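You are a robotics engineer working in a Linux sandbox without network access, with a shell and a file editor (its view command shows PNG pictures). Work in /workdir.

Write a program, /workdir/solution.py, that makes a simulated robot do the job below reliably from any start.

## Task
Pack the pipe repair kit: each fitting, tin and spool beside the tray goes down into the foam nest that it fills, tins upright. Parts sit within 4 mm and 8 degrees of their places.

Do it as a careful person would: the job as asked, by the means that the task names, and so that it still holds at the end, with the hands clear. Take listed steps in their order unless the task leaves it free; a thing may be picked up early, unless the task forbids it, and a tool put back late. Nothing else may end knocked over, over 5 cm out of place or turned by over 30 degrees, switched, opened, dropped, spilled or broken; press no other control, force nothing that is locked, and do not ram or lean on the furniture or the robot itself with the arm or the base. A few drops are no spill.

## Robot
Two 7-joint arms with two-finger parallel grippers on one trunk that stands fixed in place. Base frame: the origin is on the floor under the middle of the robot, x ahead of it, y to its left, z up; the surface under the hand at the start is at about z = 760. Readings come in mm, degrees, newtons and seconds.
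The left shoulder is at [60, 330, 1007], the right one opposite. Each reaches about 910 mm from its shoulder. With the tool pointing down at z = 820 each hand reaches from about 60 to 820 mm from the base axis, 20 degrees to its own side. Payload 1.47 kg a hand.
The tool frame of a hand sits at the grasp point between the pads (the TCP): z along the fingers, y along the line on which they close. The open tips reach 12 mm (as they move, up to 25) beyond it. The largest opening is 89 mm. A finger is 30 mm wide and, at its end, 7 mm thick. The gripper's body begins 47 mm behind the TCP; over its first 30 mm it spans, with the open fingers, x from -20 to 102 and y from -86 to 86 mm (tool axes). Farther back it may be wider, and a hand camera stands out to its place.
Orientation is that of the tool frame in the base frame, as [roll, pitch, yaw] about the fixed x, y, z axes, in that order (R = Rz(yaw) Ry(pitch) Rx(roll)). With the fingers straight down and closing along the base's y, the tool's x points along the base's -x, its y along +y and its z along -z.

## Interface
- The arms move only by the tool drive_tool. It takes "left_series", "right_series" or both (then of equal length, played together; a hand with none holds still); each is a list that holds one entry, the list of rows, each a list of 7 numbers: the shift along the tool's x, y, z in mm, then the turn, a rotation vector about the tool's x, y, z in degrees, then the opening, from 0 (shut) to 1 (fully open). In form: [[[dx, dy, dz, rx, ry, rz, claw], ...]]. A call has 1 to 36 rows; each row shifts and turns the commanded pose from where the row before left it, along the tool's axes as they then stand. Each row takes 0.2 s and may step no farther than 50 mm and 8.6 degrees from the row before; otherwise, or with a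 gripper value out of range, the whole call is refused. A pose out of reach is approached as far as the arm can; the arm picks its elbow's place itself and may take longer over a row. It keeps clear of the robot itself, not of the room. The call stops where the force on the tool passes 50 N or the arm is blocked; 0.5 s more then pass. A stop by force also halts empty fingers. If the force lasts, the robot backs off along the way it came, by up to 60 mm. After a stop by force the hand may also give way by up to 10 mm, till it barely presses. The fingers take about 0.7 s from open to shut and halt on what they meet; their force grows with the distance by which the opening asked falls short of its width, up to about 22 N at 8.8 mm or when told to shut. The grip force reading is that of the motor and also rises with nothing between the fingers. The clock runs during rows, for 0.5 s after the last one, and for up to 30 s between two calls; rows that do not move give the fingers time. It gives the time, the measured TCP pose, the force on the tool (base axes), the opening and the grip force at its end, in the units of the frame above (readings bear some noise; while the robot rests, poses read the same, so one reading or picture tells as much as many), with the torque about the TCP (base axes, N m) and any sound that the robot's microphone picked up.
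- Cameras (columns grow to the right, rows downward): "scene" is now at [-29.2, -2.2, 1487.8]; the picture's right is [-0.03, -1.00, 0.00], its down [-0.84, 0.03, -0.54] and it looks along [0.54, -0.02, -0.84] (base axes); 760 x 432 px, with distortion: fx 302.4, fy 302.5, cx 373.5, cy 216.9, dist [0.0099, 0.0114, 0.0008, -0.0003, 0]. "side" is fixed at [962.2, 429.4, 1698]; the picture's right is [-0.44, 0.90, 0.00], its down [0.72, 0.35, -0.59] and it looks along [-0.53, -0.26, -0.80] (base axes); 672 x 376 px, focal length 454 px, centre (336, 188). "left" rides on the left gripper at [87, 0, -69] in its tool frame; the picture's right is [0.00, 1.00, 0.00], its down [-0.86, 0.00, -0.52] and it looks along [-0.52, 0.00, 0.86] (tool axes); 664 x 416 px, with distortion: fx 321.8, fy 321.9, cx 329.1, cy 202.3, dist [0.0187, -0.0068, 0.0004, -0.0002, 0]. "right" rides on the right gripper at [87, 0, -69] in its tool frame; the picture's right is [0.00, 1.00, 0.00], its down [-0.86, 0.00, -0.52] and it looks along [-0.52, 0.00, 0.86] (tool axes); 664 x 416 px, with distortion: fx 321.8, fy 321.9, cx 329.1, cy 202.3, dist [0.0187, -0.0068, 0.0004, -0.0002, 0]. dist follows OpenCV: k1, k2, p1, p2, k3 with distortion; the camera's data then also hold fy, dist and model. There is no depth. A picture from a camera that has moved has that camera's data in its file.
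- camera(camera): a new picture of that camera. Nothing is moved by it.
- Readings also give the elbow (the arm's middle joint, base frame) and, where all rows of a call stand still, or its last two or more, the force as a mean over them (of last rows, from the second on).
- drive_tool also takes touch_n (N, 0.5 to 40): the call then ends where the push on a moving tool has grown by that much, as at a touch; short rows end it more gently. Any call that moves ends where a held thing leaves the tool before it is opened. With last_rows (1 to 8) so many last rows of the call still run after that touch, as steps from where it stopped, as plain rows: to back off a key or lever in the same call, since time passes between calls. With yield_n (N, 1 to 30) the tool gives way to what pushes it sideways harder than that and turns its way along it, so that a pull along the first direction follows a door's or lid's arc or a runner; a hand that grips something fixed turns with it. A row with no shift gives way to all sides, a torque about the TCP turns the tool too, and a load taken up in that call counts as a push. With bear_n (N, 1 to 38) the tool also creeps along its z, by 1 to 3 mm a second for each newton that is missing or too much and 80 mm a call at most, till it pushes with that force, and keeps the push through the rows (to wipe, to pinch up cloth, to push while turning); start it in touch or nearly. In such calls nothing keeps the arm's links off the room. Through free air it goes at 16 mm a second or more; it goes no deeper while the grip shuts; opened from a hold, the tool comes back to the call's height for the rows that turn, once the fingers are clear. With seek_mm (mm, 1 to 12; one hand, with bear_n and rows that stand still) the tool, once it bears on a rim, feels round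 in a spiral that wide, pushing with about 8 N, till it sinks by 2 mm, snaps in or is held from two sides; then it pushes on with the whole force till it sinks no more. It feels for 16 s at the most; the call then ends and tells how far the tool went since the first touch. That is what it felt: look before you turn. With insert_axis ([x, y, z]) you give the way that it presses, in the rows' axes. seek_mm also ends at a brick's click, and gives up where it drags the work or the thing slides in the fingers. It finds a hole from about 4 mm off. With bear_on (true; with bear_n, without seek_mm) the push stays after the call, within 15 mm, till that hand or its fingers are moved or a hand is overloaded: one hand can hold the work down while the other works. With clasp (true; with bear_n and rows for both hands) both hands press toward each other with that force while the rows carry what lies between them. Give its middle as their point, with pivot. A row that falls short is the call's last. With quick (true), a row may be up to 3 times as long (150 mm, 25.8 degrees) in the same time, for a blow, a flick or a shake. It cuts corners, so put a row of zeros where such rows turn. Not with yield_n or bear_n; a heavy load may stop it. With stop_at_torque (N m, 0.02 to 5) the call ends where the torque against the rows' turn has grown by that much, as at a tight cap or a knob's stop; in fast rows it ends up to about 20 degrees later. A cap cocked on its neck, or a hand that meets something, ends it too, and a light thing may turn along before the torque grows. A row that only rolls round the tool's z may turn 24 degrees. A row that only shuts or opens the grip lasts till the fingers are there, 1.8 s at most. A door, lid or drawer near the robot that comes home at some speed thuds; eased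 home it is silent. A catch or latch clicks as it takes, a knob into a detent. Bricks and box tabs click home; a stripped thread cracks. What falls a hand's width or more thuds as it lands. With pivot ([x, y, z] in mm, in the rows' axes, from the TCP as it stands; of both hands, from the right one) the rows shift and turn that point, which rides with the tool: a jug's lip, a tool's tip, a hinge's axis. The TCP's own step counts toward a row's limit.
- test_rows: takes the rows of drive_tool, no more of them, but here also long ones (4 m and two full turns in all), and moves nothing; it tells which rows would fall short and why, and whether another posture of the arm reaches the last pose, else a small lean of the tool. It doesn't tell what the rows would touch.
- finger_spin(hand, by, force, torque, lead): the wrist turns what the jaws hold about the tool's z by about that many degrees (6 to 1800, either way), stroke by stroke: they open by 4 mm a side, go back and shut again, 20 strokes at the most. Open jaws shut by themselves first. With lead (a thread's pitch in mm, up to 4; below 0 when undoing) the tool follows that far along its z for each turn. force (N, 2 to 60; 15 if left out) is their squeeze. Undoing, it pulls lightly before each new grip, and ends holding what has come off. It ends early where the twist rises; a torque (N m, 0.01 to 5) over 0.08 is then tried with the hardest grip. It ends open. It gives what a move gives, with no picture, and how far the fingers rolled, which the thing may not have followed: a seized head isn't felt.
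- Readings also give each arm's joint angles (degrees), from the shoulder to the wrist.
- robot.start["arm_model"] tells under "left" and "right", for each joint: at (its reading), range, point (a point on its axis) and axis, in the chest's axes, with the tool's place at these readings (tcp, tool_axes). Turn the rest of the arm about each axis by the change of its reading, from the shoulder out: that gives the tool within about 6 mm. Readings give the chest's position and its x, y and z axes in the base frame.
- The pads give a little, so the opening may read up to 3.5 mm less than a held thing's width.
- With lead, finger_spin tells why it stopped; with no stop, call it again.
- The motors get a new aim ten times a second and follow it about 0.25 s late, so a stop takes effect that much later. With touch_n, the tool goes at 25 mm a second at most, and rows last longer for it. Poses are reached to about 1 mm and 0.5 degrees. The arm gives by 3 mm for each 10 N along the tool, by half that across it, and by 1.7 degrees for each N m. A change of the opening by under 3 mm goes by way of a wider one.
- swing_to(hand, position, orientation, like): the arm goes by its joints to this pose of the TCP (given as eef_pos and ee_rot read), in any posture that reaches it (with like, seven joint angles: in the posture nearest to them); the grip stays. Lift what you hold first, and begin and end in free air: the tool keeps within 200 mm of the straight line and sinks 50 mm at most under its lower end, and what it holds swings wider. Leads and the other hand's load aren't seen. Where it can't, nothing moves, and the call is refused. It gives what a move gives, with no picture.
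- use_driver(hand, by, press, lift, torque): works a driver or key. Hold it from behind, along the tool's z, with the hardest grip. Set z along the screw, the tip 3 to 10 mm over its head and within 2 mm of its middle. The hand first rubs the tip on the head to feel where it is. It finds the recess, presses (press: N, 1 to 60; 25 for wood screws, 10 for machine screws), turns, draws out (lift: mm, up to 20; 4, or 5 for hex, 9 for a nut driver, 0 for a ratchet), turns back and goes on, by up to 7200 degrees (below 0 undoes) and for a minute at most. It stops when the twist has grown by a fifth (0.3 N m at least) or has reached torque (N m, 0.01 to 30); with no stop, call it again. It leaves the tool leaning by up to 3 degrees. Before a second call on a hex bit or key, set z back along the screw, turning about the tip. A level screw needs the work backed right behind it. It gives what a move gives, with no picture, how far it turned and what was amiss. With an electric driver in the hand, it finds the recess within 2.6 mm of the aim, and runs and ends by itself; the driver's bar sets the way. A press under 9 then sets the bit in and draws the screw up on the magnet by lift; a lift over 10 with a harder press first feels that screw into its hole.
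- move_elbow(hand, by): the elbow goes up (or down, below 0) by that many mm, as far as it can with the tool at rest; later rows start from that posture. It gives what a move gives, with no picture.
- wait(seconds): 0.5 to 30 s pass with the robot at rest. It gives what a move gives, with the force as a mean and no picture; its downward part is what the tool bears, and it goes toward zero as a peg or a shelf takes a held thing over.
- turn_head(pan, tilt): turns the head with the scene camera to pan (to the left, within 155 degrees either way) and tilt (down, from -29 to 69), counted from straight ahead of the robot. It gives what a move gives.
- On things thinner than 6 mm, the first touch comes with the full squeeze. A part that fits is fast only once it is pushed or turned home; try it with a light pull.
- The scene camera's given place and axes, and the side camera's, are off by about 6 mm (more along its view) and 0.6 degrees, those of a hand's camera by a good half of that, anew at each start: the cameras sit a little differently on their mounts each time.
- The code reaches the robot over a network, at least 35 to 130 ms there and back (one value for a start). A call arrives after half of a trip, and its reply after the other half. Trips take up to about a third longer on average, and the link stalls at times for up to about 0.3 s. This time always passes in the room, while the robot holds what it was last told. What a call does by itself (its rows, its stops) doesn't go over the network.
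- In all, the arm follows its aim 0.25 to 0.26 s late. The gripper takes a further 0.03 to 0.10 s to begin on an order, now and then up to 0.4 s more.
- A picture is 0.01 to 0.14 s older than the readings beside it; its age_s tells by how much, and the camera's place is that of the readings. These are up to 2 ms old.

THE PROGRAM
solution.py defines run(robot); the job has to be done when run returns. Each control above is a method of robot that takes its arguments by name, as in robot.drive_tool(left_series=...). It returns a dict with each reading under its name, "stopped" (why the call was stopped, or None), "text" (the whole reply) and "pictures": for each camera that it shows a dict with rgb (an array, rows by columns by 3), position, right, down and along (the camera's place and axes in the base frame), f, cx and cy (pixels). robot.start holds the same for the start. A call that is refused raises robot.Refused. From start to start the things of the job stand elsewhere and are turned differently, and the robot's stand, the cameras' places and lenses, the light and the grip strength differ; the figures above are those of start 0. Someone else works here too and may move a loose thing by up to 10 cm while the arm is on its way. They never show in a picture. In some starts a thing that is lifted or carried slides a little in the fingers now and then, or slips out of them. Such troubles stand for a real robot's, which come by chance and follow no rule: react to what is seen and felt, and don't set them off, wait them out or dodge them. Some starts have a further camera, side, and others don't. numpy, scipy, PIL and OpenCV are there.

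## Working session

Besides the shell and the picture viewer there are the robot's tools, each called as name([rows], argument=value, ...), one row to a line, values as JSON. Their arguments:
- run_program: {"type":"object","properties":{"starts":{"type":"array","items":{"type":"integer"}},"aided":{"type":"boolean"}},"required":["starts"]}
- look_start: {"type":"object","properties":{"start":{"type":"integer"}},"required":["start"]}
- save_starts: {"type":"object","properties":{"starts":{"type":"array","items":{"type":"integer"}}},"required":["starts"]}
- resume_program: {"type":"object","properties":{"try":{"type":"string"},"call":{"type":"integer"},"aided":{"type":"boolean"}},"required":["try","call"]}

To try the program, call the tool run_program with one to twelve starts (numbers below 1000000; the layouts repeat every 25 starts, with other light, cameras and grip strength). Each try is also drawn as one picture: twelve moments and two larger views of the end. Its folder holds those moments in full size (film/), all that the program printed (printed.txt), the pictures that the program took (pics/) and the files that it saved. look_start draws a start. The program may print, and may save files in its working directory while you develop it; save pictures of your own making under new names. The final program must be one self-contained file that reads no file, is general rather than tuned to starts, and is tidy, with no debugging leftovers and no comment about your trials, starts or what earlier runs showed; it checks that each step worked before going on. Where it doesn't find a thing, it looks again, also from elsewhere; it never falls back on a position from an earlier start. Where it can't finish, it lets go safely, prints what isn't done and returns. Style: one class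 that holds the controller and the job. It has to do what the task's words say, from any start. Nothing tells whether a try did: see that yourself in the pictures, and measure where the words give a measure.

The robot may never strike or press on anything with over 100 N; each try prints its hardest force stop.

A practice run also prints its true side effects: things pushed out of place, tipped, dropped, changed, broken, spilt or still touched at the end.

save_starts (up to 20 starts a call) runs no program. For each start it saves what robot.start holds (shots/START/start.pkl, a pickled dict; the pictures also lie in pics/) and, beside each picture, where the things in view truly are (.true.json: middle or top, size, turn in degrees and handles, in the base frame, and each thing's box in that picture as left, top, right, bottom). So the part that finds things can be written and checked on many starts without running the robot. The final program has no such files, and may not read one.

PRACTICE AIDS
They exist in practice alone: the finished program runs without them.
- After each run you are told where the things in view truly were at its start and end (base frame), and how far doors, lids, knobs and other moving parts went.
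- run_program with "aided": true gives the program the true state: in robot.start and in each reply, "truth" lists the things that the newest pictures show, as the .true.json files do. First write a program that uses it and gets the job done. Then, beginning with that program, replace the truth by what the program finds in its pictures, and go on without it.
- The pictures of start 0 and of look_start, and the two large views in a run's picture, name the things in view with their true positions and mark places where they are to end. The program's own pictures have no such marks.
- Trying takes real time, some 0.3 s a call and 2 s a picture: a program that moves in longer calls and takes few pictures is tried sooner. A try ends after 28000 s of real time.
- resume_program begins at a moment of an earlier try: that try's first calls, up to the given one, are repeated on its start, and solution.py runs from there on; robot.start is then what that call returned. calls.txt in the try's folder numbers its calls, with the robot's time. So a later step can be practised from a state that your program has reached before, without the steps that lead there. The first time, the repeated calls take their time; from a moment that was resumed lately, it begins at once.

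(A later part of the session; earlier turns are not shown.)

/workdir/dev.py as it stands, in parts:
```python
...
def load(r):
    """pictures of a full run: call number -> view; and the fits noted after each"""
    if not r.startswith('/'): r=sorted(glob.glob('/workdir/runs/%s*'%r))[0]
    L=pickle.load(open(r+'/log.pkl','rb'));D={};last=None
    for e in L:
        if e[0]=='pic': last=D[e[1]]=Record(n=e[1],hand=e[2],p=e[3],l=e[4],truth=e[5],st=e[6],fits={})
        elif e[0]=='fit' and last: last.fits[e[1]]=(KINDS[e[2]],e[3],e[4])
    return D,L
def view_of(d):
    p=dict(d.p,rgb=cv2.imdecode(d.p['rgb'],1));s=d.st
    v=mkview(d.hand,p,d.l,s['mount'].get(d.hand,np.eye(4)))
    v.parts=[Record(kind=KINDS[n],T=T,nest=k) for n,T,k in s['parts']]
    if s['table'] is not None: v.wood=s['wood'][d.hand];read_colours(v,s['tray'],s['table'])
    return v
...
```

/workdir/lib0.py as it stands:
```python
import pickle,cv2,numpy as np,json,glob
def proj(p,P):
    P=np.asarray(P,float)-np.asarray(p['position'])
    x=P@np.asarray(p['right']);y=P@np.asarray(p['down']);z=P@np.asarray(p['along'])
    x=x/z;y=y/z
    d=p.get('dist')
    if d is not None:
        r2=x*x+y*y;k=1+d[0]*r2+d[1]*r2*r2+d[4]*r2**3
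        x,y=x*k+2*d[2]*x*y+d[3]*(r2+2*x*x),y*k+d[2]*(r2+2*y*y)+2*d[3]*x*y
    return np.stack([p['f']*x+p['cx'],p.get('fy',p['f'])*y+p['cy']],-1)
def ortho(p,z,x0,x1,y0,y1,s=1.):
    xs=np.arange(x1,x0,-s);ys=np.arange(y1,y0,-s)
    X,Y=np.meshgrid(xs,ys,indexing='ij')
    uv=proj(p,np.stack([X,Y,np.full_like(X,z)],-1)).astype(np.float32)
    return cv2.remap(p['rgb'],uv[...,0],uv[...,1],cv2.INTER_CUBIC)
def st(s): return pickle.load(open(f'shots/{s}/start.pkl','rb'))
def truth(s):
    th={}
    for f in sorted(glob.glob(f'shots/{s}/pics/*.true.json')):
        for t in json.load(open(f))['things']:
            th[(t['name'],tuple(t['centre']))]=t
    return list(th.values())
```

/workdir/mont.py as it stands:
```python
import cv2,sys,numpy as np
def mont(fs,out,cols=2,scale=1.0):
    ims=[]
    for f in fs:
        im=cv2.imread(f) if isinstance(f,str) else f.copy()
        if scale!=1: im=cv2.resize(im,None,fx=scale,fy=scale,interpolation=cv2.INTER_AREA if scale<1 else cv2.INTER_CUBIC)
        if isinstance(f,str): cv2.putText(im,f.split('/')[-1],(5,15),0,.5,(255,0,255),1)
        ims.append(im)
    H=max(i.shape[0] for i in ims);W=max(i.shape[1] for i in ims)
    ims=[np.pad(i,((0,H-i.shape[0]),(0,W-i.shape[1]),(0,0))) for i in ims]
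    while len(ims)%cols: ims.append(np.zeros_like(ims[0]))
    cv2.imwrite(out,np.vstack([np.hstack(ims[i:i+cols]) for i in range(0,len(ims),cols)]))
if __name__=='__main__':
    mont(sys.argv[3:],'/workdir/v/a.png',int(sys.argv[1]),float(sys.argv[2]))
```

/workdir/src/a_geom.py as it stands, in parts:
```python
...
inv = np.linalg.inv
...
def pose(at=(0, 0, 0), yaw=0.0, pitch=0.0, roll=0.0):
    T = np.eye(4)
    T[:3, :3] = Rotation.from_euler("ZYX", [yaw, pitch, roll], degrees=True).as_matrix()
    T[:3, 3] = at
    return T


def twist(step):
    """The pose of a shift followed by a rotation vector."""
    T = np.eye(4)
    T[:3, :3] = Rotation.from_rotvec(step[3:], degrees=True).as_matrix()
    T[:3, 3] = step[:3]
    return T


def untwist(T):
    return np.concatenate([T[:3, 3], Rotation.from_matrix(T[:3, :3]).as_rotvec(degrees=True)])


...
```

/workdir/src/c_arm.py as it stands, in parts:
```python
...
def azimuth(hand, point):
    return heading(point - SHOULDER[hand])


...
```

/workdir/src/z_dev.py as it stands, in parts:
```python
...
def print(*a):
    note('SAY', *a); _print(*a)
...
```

View /workdir/v/a.png

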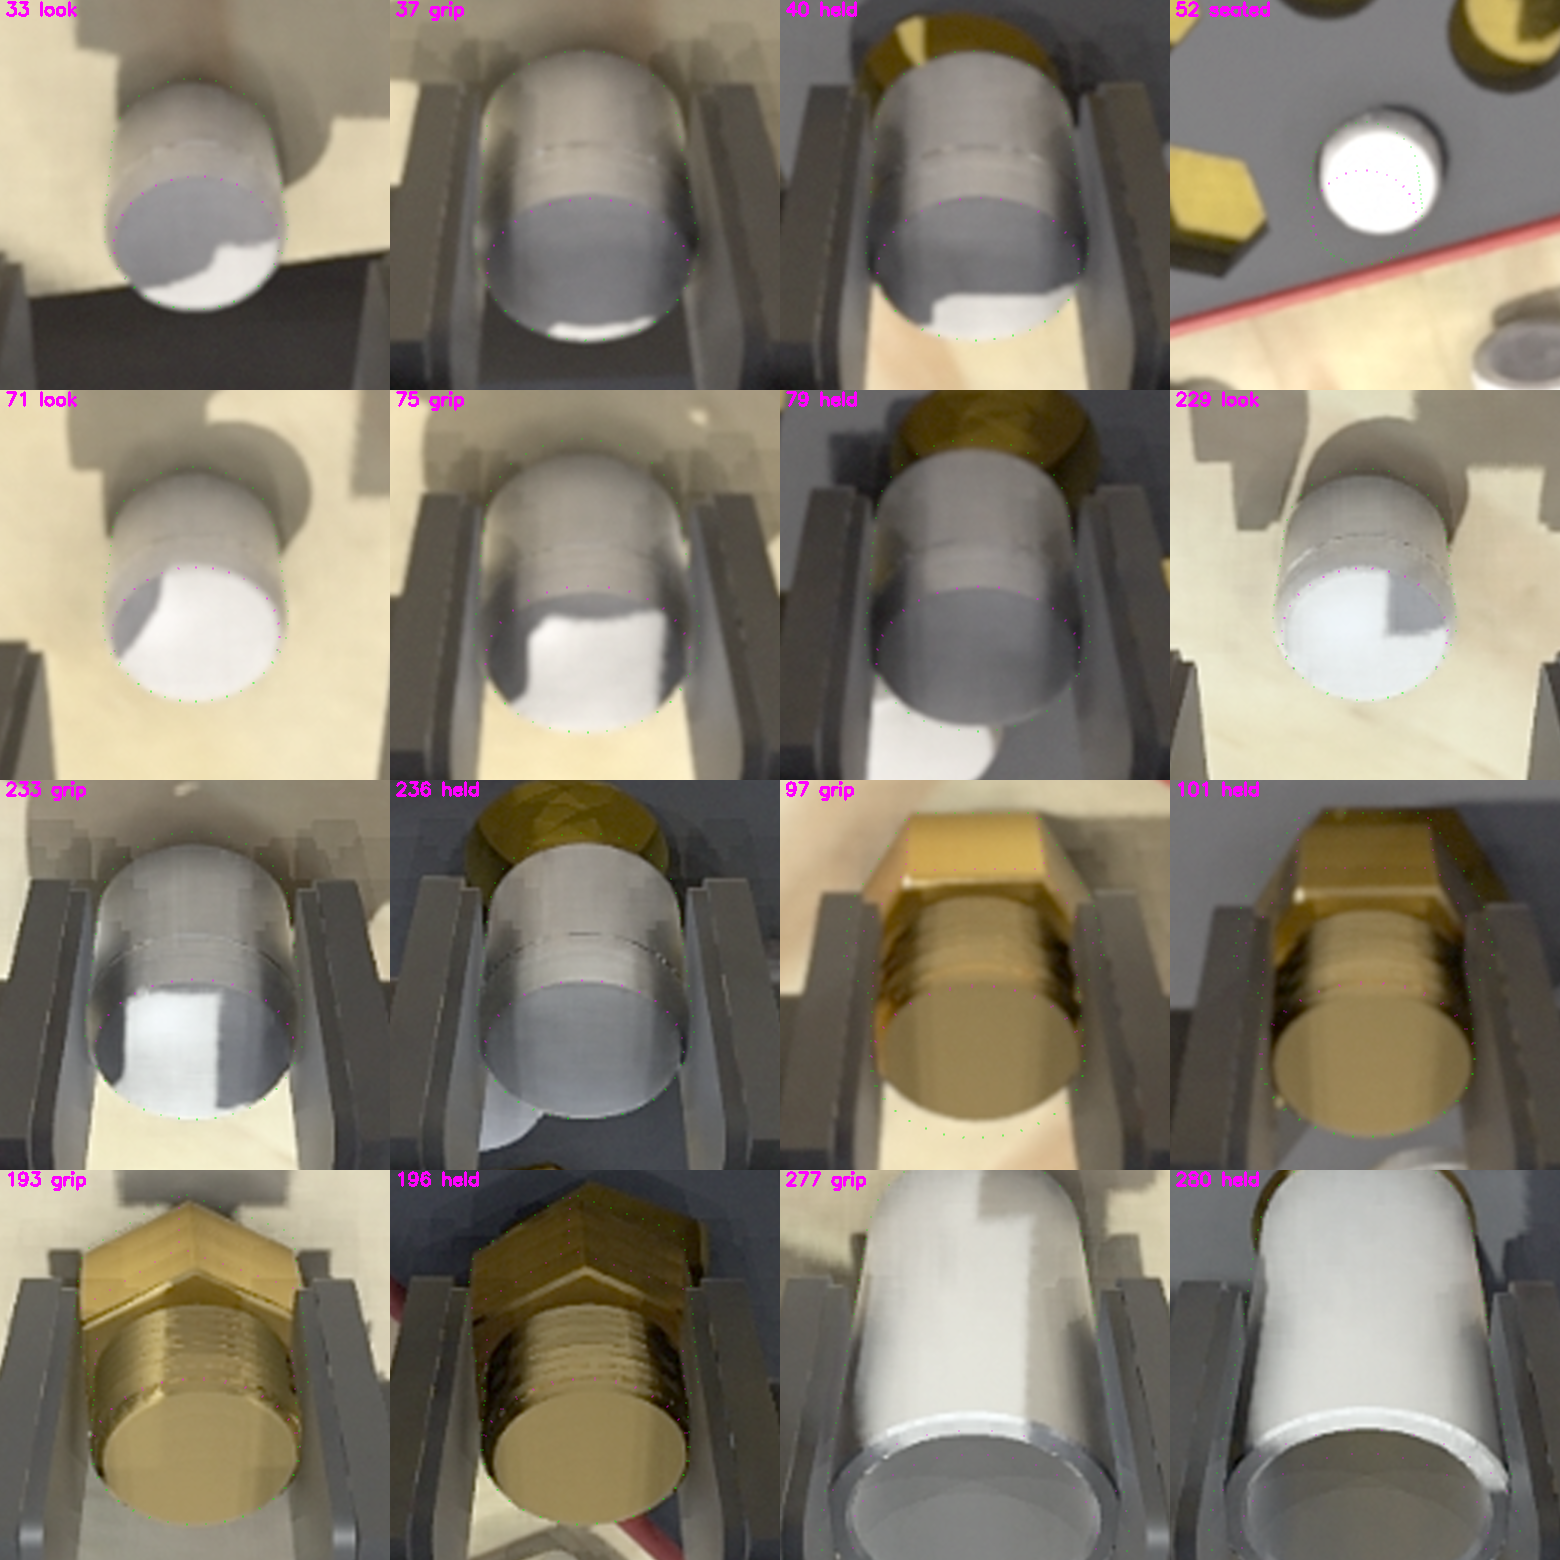

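```bash
cd /workdir; cat > t12.py <<'E'
from dev import *
D,L=load(sys.argv[1]);cmd={};prev=None
def P(r,h): return pose(r[h+'_eef_pos'],*r[h+'_ee_rot'][::-1])
for e in L:
    if e[0]!='call': continue
    _,n,name,kw,r=e
    if name=='swing_to':
        h=kw['hand'];cmd[h]=pose(kw['position'],*kw['orientation'][::-1]);d=np.zeros(3)
    else:
        h=[k for k in kw if k.endswith('_series')][0].split('_')[0]
        if h not in cmd: prev=r;continue
        c0=cmd[h].copy()
        for row in kw[h+'_series'][0]: cmd[h]=cmd[h]@twist(np.array(row[:6]))
        d=(cmd[h]-c0)[:3,3]
    m=P(r,h);R=pose(yaw=-azimuth(h,m[:3,3]))[:3,:3]
    if int(sys.argv[2])<=n<=int(sys.argv[3]):
        print(n,name[:5],'T' if 'touch_n' in kw else ' ','cmd',(R@d).round(1),'e(rad,tan,z)',(R@(m-cmd[h])[:3,3]).round(1),untwist(inv(cmd[h])@m)[3:].round(1),'dq',np.round(np.array(r[h+'_joint angles'])-prev[h+'_joint angles'],1),'dt%.1f'%(r['clock']-prev['clock']),(r['stopped'] or '')[-60:] and 'STOP')
    if r['stopped']: cmd[h]=m
    prev=r
E
python t12.py 008 53 68;python t12.py 008 115 170; python - <<'E'
from dev import *
D,L=load('008')
for e in L:
    if e[0]=='call' and e[1] in (43,49,87): print(e[4]['stopped'],'|',[l for l in e[4]['text'].split('\n') if not l.startswith(('left','right','chest','head'))],[k for k in e[4] if not k.startswith(('left','right'))])
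E
```

```text
53 swing   cmd [0. 0. 0.] e(rad,tan,z) [-0.2 -0.   0.5] [ 0.1 -0.1 -0.1] dq [-93.1 -28.4  34.   17.9  21.5   8.5 -29.4] dt3.2 
54 drive   cmd [   0.2   -0.2 -110. ] e(rad,tan,z) [-3.1  0.1  0.4] [0.1 0.1 0.1] dq [ -0.6  16.1   7.6  10.3   1.9 -26.2   2.3] dt1.3 
56 drive   cmd [2.9 0.9 0.1] e(rad,tan,z) [-2.1  0.4  0.3] [-0.2 -0.2 -0.2] dq [-1.3  1.2  1.  -1.2 -0.5  0.4  3.8] dt1.2 
57 drive T cmd [ -0.8  -0.3 -24.8] e(rad,tan,z) [ 0.6 -0.2  0.1] [-0.1 -0.3 -0.1] dq [-2.1  6.6  2.2  1.  -2.1 -7.7  2.1] dt2.0 
58 drive   cmd [0. 0. 0.] e(rad,tan,z) [ 0.6 -0.2  0.2] [-0.1 -0.3 -0.1] dq [ 0.1 -0.1  0.   0.   0.   0.   0. ] dt1.6 
60 drive   cmd [289.1 220.4  67.2] e(rad,tan,z) [ 1.1 -1.8 -1.8] [ 0.2  0.1 -0.1] dq [ 28.6  36.4  18.  -42.3 -45.   20.5  29.2] dt3.8 
61 drive T cmd [ -1.2   1.1 -36.5] e(rad,tan,z) [ 0.2  0.8 -0.3] [-0.   0.  -0.1] dq [ 3.2  4.7 -3.4  1.  -5.4 -3.1  3.8] dt2.6 
63 drive   cmd [ 5.  -8.7 -2.9] e(rad,tan,z) [-0.4 -0.5  0. ] [ 0.2  0.  -0.1] dq [-0.6  1.3 -0.6 -1.1 -0.1  0.2 -1.9] dt1.3 
64 drive   cmd [ 0.6  1.3 -0.4] e(rad,tan,z) [ 0.1 -0.4  0.2] [-0.1  0.1 -0.1] dq [ 0.9  0.2 -0.4 -0.5 -0.3  0.7  0.5] dt0.9 
65 drive T cmd [ -0.5  -0.1 -21.2] e(rad,tan,z) [0.1 0.2 8.4] [-0.1  0.1 -0.2] dq [ 1.1  1.2 -1.7  0.6 -1.4 -2.1  0.8] dt2.2 STOP
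66 drive   cmd [0. 0. 0.] e(rad,tan,z) [ 0.7 -0.4 -0.2] [0.  0.  0.1] dq [ 0.1  0.2 -0.1 -0.2  0.   0.1  0. ] dt1.1 
67 drive   cmd [ -0.    0.  120.2] e(rad,tan,z) [-0.   0.6  1.1] [ 0. -0.  0.] dq [-11.6 -13.8  13.6  -5.7  16.3  14.3 -10.7] dt1.7 
115 swing   cmd [0. 0. 0.] e(rad,tan,z) [ 0.4  0.8 -0.3] [-0.2 -0.2  0.1] dq [ 29.3  40.6   1.6 -58.8  -0.3  17.   20.4] dt2.1 
116 drive   cmd [  0.   -0.7 -97.9] e(rad,tan,z) [-0.1  1.2 -0.5] [ 0.  -0.1  0.1] dq [ -0.4   3.7   0.6   9.9  -0.2 -14.1   0. ] dt1.4 
118 drive T cmd [ -1.1  -0.9 -33.4] e(rad,tan,z) [-0.1  0.3  0.3] [ 0.2 -0.1 -0. ] dq [-0.4  2.3  0.3  1.6 -0.2 -3.8 -1. ] dt2.5 
119 drive   cmd [0. 0. 0.] e(rad,tan,z) [0.1 0.2 0.5] [ 0.2  0.  -0. ] dq [ 0.   0.   0.   0.   0.  -0.1  0. ] dt1.7 
121 drive   cmd [ -87.1 -179.4   36.7] e(rad,tan,z) [-1.   0.3 -1.1] [-0.2 -0.1 -0.3] dq [ -6.7 -24.   -9.8  34.3   5.2  -9.4  22.9] dt2.7 
122 drive T cmd [ 1.  -0.2 -7.4] e(rad,tan,z) [-0.5 -0.7 -1.3] [-0.1 -0.1 -0. ] dq [-0.4  0.7  0.2  0.4  0.5 -1.6 -0.1] dt1.0 
124 drive   cmd [-3.4 -0.8 -1.6] e(rad,tan,z) [-1.3 -0.8 -1.8] [-0.  -0.2  0.4] dq [ 0.  -0.5  0.   1.2  0.  -0.6 -0.1] dt1.2 
125 drive   cmd [0.9 0.  0.4] e(rad,tan,z) [-0.8 -0.5 -0.9] [ 0.1 -0.3  0.2] dq [-0.1  0.2  0.1 -0.5 -0.1  0.3 -0.4] dt1.0 
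126 drive   cmd [-0.6 -0.2 -0.9] e(rad,tan,z) [-0.2 -0.  -1.2] [ 0.1 -0.3 -0. ] dq [ 0.   0.1  0.   0.1  0.1 -0.1  0. ] dt0.9 
127 drive T cmd [ -0.6  -0.6 -20.8] e(rad,tan,z) [-0.3 -0.4  5. ] [ 0.1  0.1 -0.2] dq [ 1.7  1.4 -1.7  0.8  1.  -2.3 -0.6] dt2.4 STOP
128 drive   cmd [0. 0. 0.] e(rad,tan,z) [ 0.7 -0.6  0. ] [ 0. -0.  0.] dq [-0.1  0.1  0.  -0.2  0.   0.1 -0.1] dt1.0 
129 drive   cmd [  0.   -0.  119.8] e(rad,tan,z) [ 1.2 -0.5  1.8] [0.1 0.  0. ] dq [  0.1 -10.   -0.4  -7.1  -3.2  16.8   2.1] dt1.5 
131 swing   cmd [0. 0. 0.] e(rad,tan,z) [-0.4  0.4 -0.4] [0.1 0.  0.2] dq [-55.    4.8  10.7  -6.9  -3.2   2.1  30.3] dt2.2 
132 drive   cmd [   0.3   -0.4 -103.9] e(rad,tan,z) [ 0.8 -1.4 -1.2] [-0.1  0.  -0.1] dq [  0.1   8.   -0.3   5.9   0.3 -13.8  -0.9] dt1.3 
134 drive   cmd [0.1 2.4 0.8] e(rad,tan,z) [ 0.8 -0.3 -0.7] [0.2 0.2 0. ] dq [ 0.5 -0.4 -0.2  0.5  0.  -0.5  1.3] dt1.2 
135 drive T cmd [ -0.1  -1.  -33.3] e(rad,tan,z) [ 0.2 -0.4  0.4] [-0.1  0.2 -0. ] dq [-0.1  3.5  0.   0.3  0.3 -3.2 -0.4] dt2.4 
136 drive   cmd [0. 0. 0.] e(rad,tan,z) [ 0.2 -0.4  0.5] [ 0.   0.2 -0. ] dq [ 0.  -0.1  0.   0.1  0.  -0.1  0. ] dt1.4 
138 drive   cmd [276.6 399.   68.5] e(rad,tan,z) [ 1.   0.8 -1.1] [0.  0.1 0.2] dq [ 34.6  20.9  17.5 -46.  -14.5  26.4 -23.7] dt4.5 
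139 drive T cmd [ -1.1  -1.  -39.5] e(rad,tan,z) [-0.5 -0.1 -0.3] [ 0.2 -0.  -0. ] dq [-0.5  1.3 -0.4  4.  -0.4 -5.2 -0.2] dt2.6 
141 drive   cmd [ 1.  -0.7 -1.3] e(rad,tan,z) [-0.4  0.   0.3] [-0.2  0.3  0.2] dq [ 0.4  1.  -0.4 -1.8 -0.1  1.1  0.4] dt1.2 
142 drive   cmd [-0.1 -0.1 -0.6] e(rad,tan,z) [-0.5  0.2  0.6] [ 0.   0.1 -0.2] dq [-0.5 -0.1  0.5  0.4  0.4 -0.4 -0.8] dt0.9 
143 drive T cmd [  0.   -0.1 -21.2] e(rad,tan,z) [-0.1  1.3 17. ] [ 0.1 -0.1 -0.5] dq [ 0.2  0.4 -0.2  0.2 -0.1 -0.4  0.1] dt1.4 STOP
144 drive   cmd [ 0. -0.  6.] e(rad,tan,z) [ 0.2 -0.5 -0.8] [ 0.1 -0.  -0. ] dq [ 0.  -0.3  0.1 -0.4  0.2  0.6 -0.1] dt1.0 
146 drive   cmd [-0.3 -0.8 -0.4] e(rad,tan,z) [ 1.2 -0.   0.6] [-0.1 -0.2  0. ] dq [ 0.4  0.5 -0.3 -1.3 -0.1  1.   0.4] dt1.3 
147 drive   cmd [-0.9 -0.4 -1.4] e(rad,tan,z) [ 0.6 -0.5 -0.1] [ 0.2 -0.3  0. ] dq [-0.6 -0.8  0.2  1.9  0.2 -1.4 -0.1] dt0.9 
148 drive   cmd [0.5 0.5 0.7] e(rad,tan,z) [-0.2 -1.1  0.1] [-0.1  0.   0.2] dq [ 0.5  0.1 -0.4 -0.3 -0.5  0.4  0.4] dt1.0 
149 drive T cmd [  0.8   0.7 -21.2] e(rad,tan,z) [-0.6 -0.1  5.4] [ 0.1 -0.1  0.3] dq [-0.2  1.1  0.1  0.7  0.3 -1.9 -0.1] dt2.4 STOP
150 drive   cmd [0. 0. 0.] e(rad,tan,z) [ 0.8 -0.7 -0.3] [ 0.  0. -0.] dq [ 0.   0.2 -0.1 -0.4  0.   0.2 -0.1] dt0.9 
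151 drive   cmd [ -0.    0.  124.8] e(rad,tan,z) [ 1.4 -3.   2.7] [ 0.1  0.1 -0. ] dq [  1.9  -3.3   0.  -15.5   1.7  18.2  -1.9] dt1.6 
153 swing   cmd [0. 0. 0.] e(rad,tan,z) [-0.7 -0.  -0.2] [-0.1  0.2  0.2] dq [   5.8  -91.9  -37.8  111.4   -3.2  -22.3 -102.2] dt3.2 
154 drive   cmd [  0.4  -0.2 -98. ] e(rad,tan,z) [ 0.4  0.1 -1.5] [-0.1 -0.1 -0.1] dq [  1.9  14.6  -6.4   8.4  -2.8 -22.6  -0.4] dt1.3 
156 drive T cmd [ -0.7  -0.4 -32.3] e(rad,tan,z) [ 0.7 -0.3 -0.2] [-0.  -0.1  0.2] dq [ 1.   7.1 -2.1  1.6  1.8 -8.7 -1.1] dt2.4 
157 drive   cmd [0. 0. 0.] e(rad,tan,z) [ 0.7 -0.3 -0.1] [-0.  -0.   0.2] dq [0.  0.  0.  0.1 0.  0.  0. ] dt1.7 
159 drive   cmd [345.1  92.   72.6] e(rad,tan,z) [0.6 1.9 1.9] [ 0.1  0.1 -0.2] dq [  7.2  51.3  11.3 -78.5  29.2  30.5  -4.7] dt3.5 
160 drive   cmd [ 0.3 -3.4 -2. ] e(rad,tan,z) [0.6 1.2 1.1] [ 0.2  0.2 -0.1] dq [-0.4  0.3 -0.1  0.   0.2 -0.3  0. ] dt1.0 
161 drive T cmd [ -0.    0.5 -44.5] e(rad,tan,z) [-1.1 -0.6  0.9] [-0.1  0.2  0.1] dq [-0.5  2.8  1.3  3.1  0.5 -6.1 -0.5] dt3.0 
163 drive   cmd [-0.8  1.  -1.4] e(rad,tan,z) [-0.7 -0.2  0.8] [-0.1 -0.   0. ] dq [ 1.3  0.7 -1.7 -0.6  1.4  0.8 -0.3] dt1.3 
164 drive   cmd [-0.4 -0.3  0.1] e(rad,tan,z) [-0.1  0.1  0.9] [-0.1 -0.3 -0.1] dq [0. 0. 0. 0. 0. 0. 0.] dt0.9 
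165 drive   cmd [-0.6 -0.3 -0.1] e(rad,tan,z) [-0.3  0.5  0.6] [-0.1 -0.  -0.1] dq [-0.1 -0.5  0.2  0.8  0.3 -0.8 -0.3] dt1.0 
166 drive T cmd [  0.2  -0.4 -20.7] e(rad,tan,z) [-0.  -0.6  6.6] [-0.1  0.2 -0.2] dq [-0.5  1.4  0.6  0.3  0.3 -1.6 -0.3] dt2.3 STOP
167 drive   cmd [0. 0. 0.] e(rad,tan,z) [ 0.6 -0.8  0.1] [ 0.1 -0.   0. ] dq [-0.2  0.1  0.  -0.3  0.   0.1  0. ] dt0.9 
168 drive   cmd [ -0.1   0.2 119.6] e(rad,tan,z) [ 1.3  2.4 -1.4] [0. 0. 0.] dq [-0.1 -8.2 -0.5 -7.4 -4.4 14.8  3.1] dt1.8 
170 swing   cmd [0. 0. 0.] e(rad,tan,z) [-0.5 -0.4 -0.1] [ 0.2 -0.1  0.1] dq [-100.1  -65.7   19.7   59.6  -11.     4.3  111.2] dt3.4 
stopped in row 5 (right hand): the force on the tool changed by as much as was asked; the commanded pose now lies on the row's line, as far along as the tool got | ['clock: 81.9', "stopped in row 5 (right hand): the force on the tool changed by as much as was asked; the commanded pose now lies on the row's line, as far along as the tool got"] ['stopped', 'text', 'clock', 'chest position', 'chest axes', 'head pan, tilt', 'stopped in row 5 (right hand)', 'truth']
None | ['clock: 97.8', 'the right tool went since the first touch: [6.4, -4.7, 0.2]'] ['stopped', 'text', 'clock', 'the right tool went since the first touch', 'chest position', 'chest axes', 'head pan, tilt', 'truth']
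stopped in row 3 (right hand): it sank and bears again, or is held from two sides; the commanded pose is now the measured one | ['clock: 154.2', 'the right tool went since the first touch: [-2.6, 2.8, -11.0]', 'stopped in row 3 (right hand): it sank and bears again, or is held from two sides; the commanded pose is now the measured one'] ['stopped', 'text', 'clock', 'the right tool went since the first touch', 'chest position', 'chest axes', 'head pan, tilt', 'stopped in row 3 (right hand)', 'truth']
```

```bash
cd /workdir; cat > t13.py <<'E'
from dev import *
D,L=load('008');ims=[]
for n,box_ in ((40,(100,0,500,300)),(79,(20,130,420,416))):
    v=view_of(D[n]);x0,y0,x1,y1=box_
    g=np.uint8(255*(v.rgb/255.)**.5)[:,:,::-1]
    t=np.uint8(np.clip((v.tint[...,1]+1.5)/1.8*255,0,255))
    for a in (g,cv2.merge([t,t,t])): ims.append(cv2.resize(a[y0:y1,x0:x1],None,fx=2,fy=2,interpolation=cv2.INTER_CUBIC))
mont(ims,'v/a.png',2,1)
v=view_of(D[40]);print(v.rgb[75:175:4,300]);print(v.rgb[150,450:490:2])
E
python t13.py | tr -d '\n' | sed 's/  */ /g'
```

```text
[[ 72 72 73] [ 71 71 73] [ 72 72 73] [ 86 77 61] [151 123 48] [159 129 48] [162 132 48] [165 135 49] [170 139 51] [165 135 50] [166 136 51] [166 136 51] [168 138 52] [171 141 52] [171 141 53] [165 136 51] [150 124 51] [ 43 33 6] [ 31 25 7] [ 22 17 4] [ 13 10 5] [ 18 15 11] [ 23 19 15] [ 26 23 17] [ 33 32 34]][[ 31 31 34] [ 30 30 34] [ 30 29 32] [ 28 27 30] [ 27 25 28] [ 27 27 28] [ 24 24 26] [ 25 22 23] [ 30 14 15] [ 46 13 14] [ 66 19 19] [ 87 30 30] [100 36 37] [106 39 39] [111 48 46] [116 72 64] [ 94 68 55] [ 96 75 58] [ 96 75 57] [ 97 76 58]]
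```

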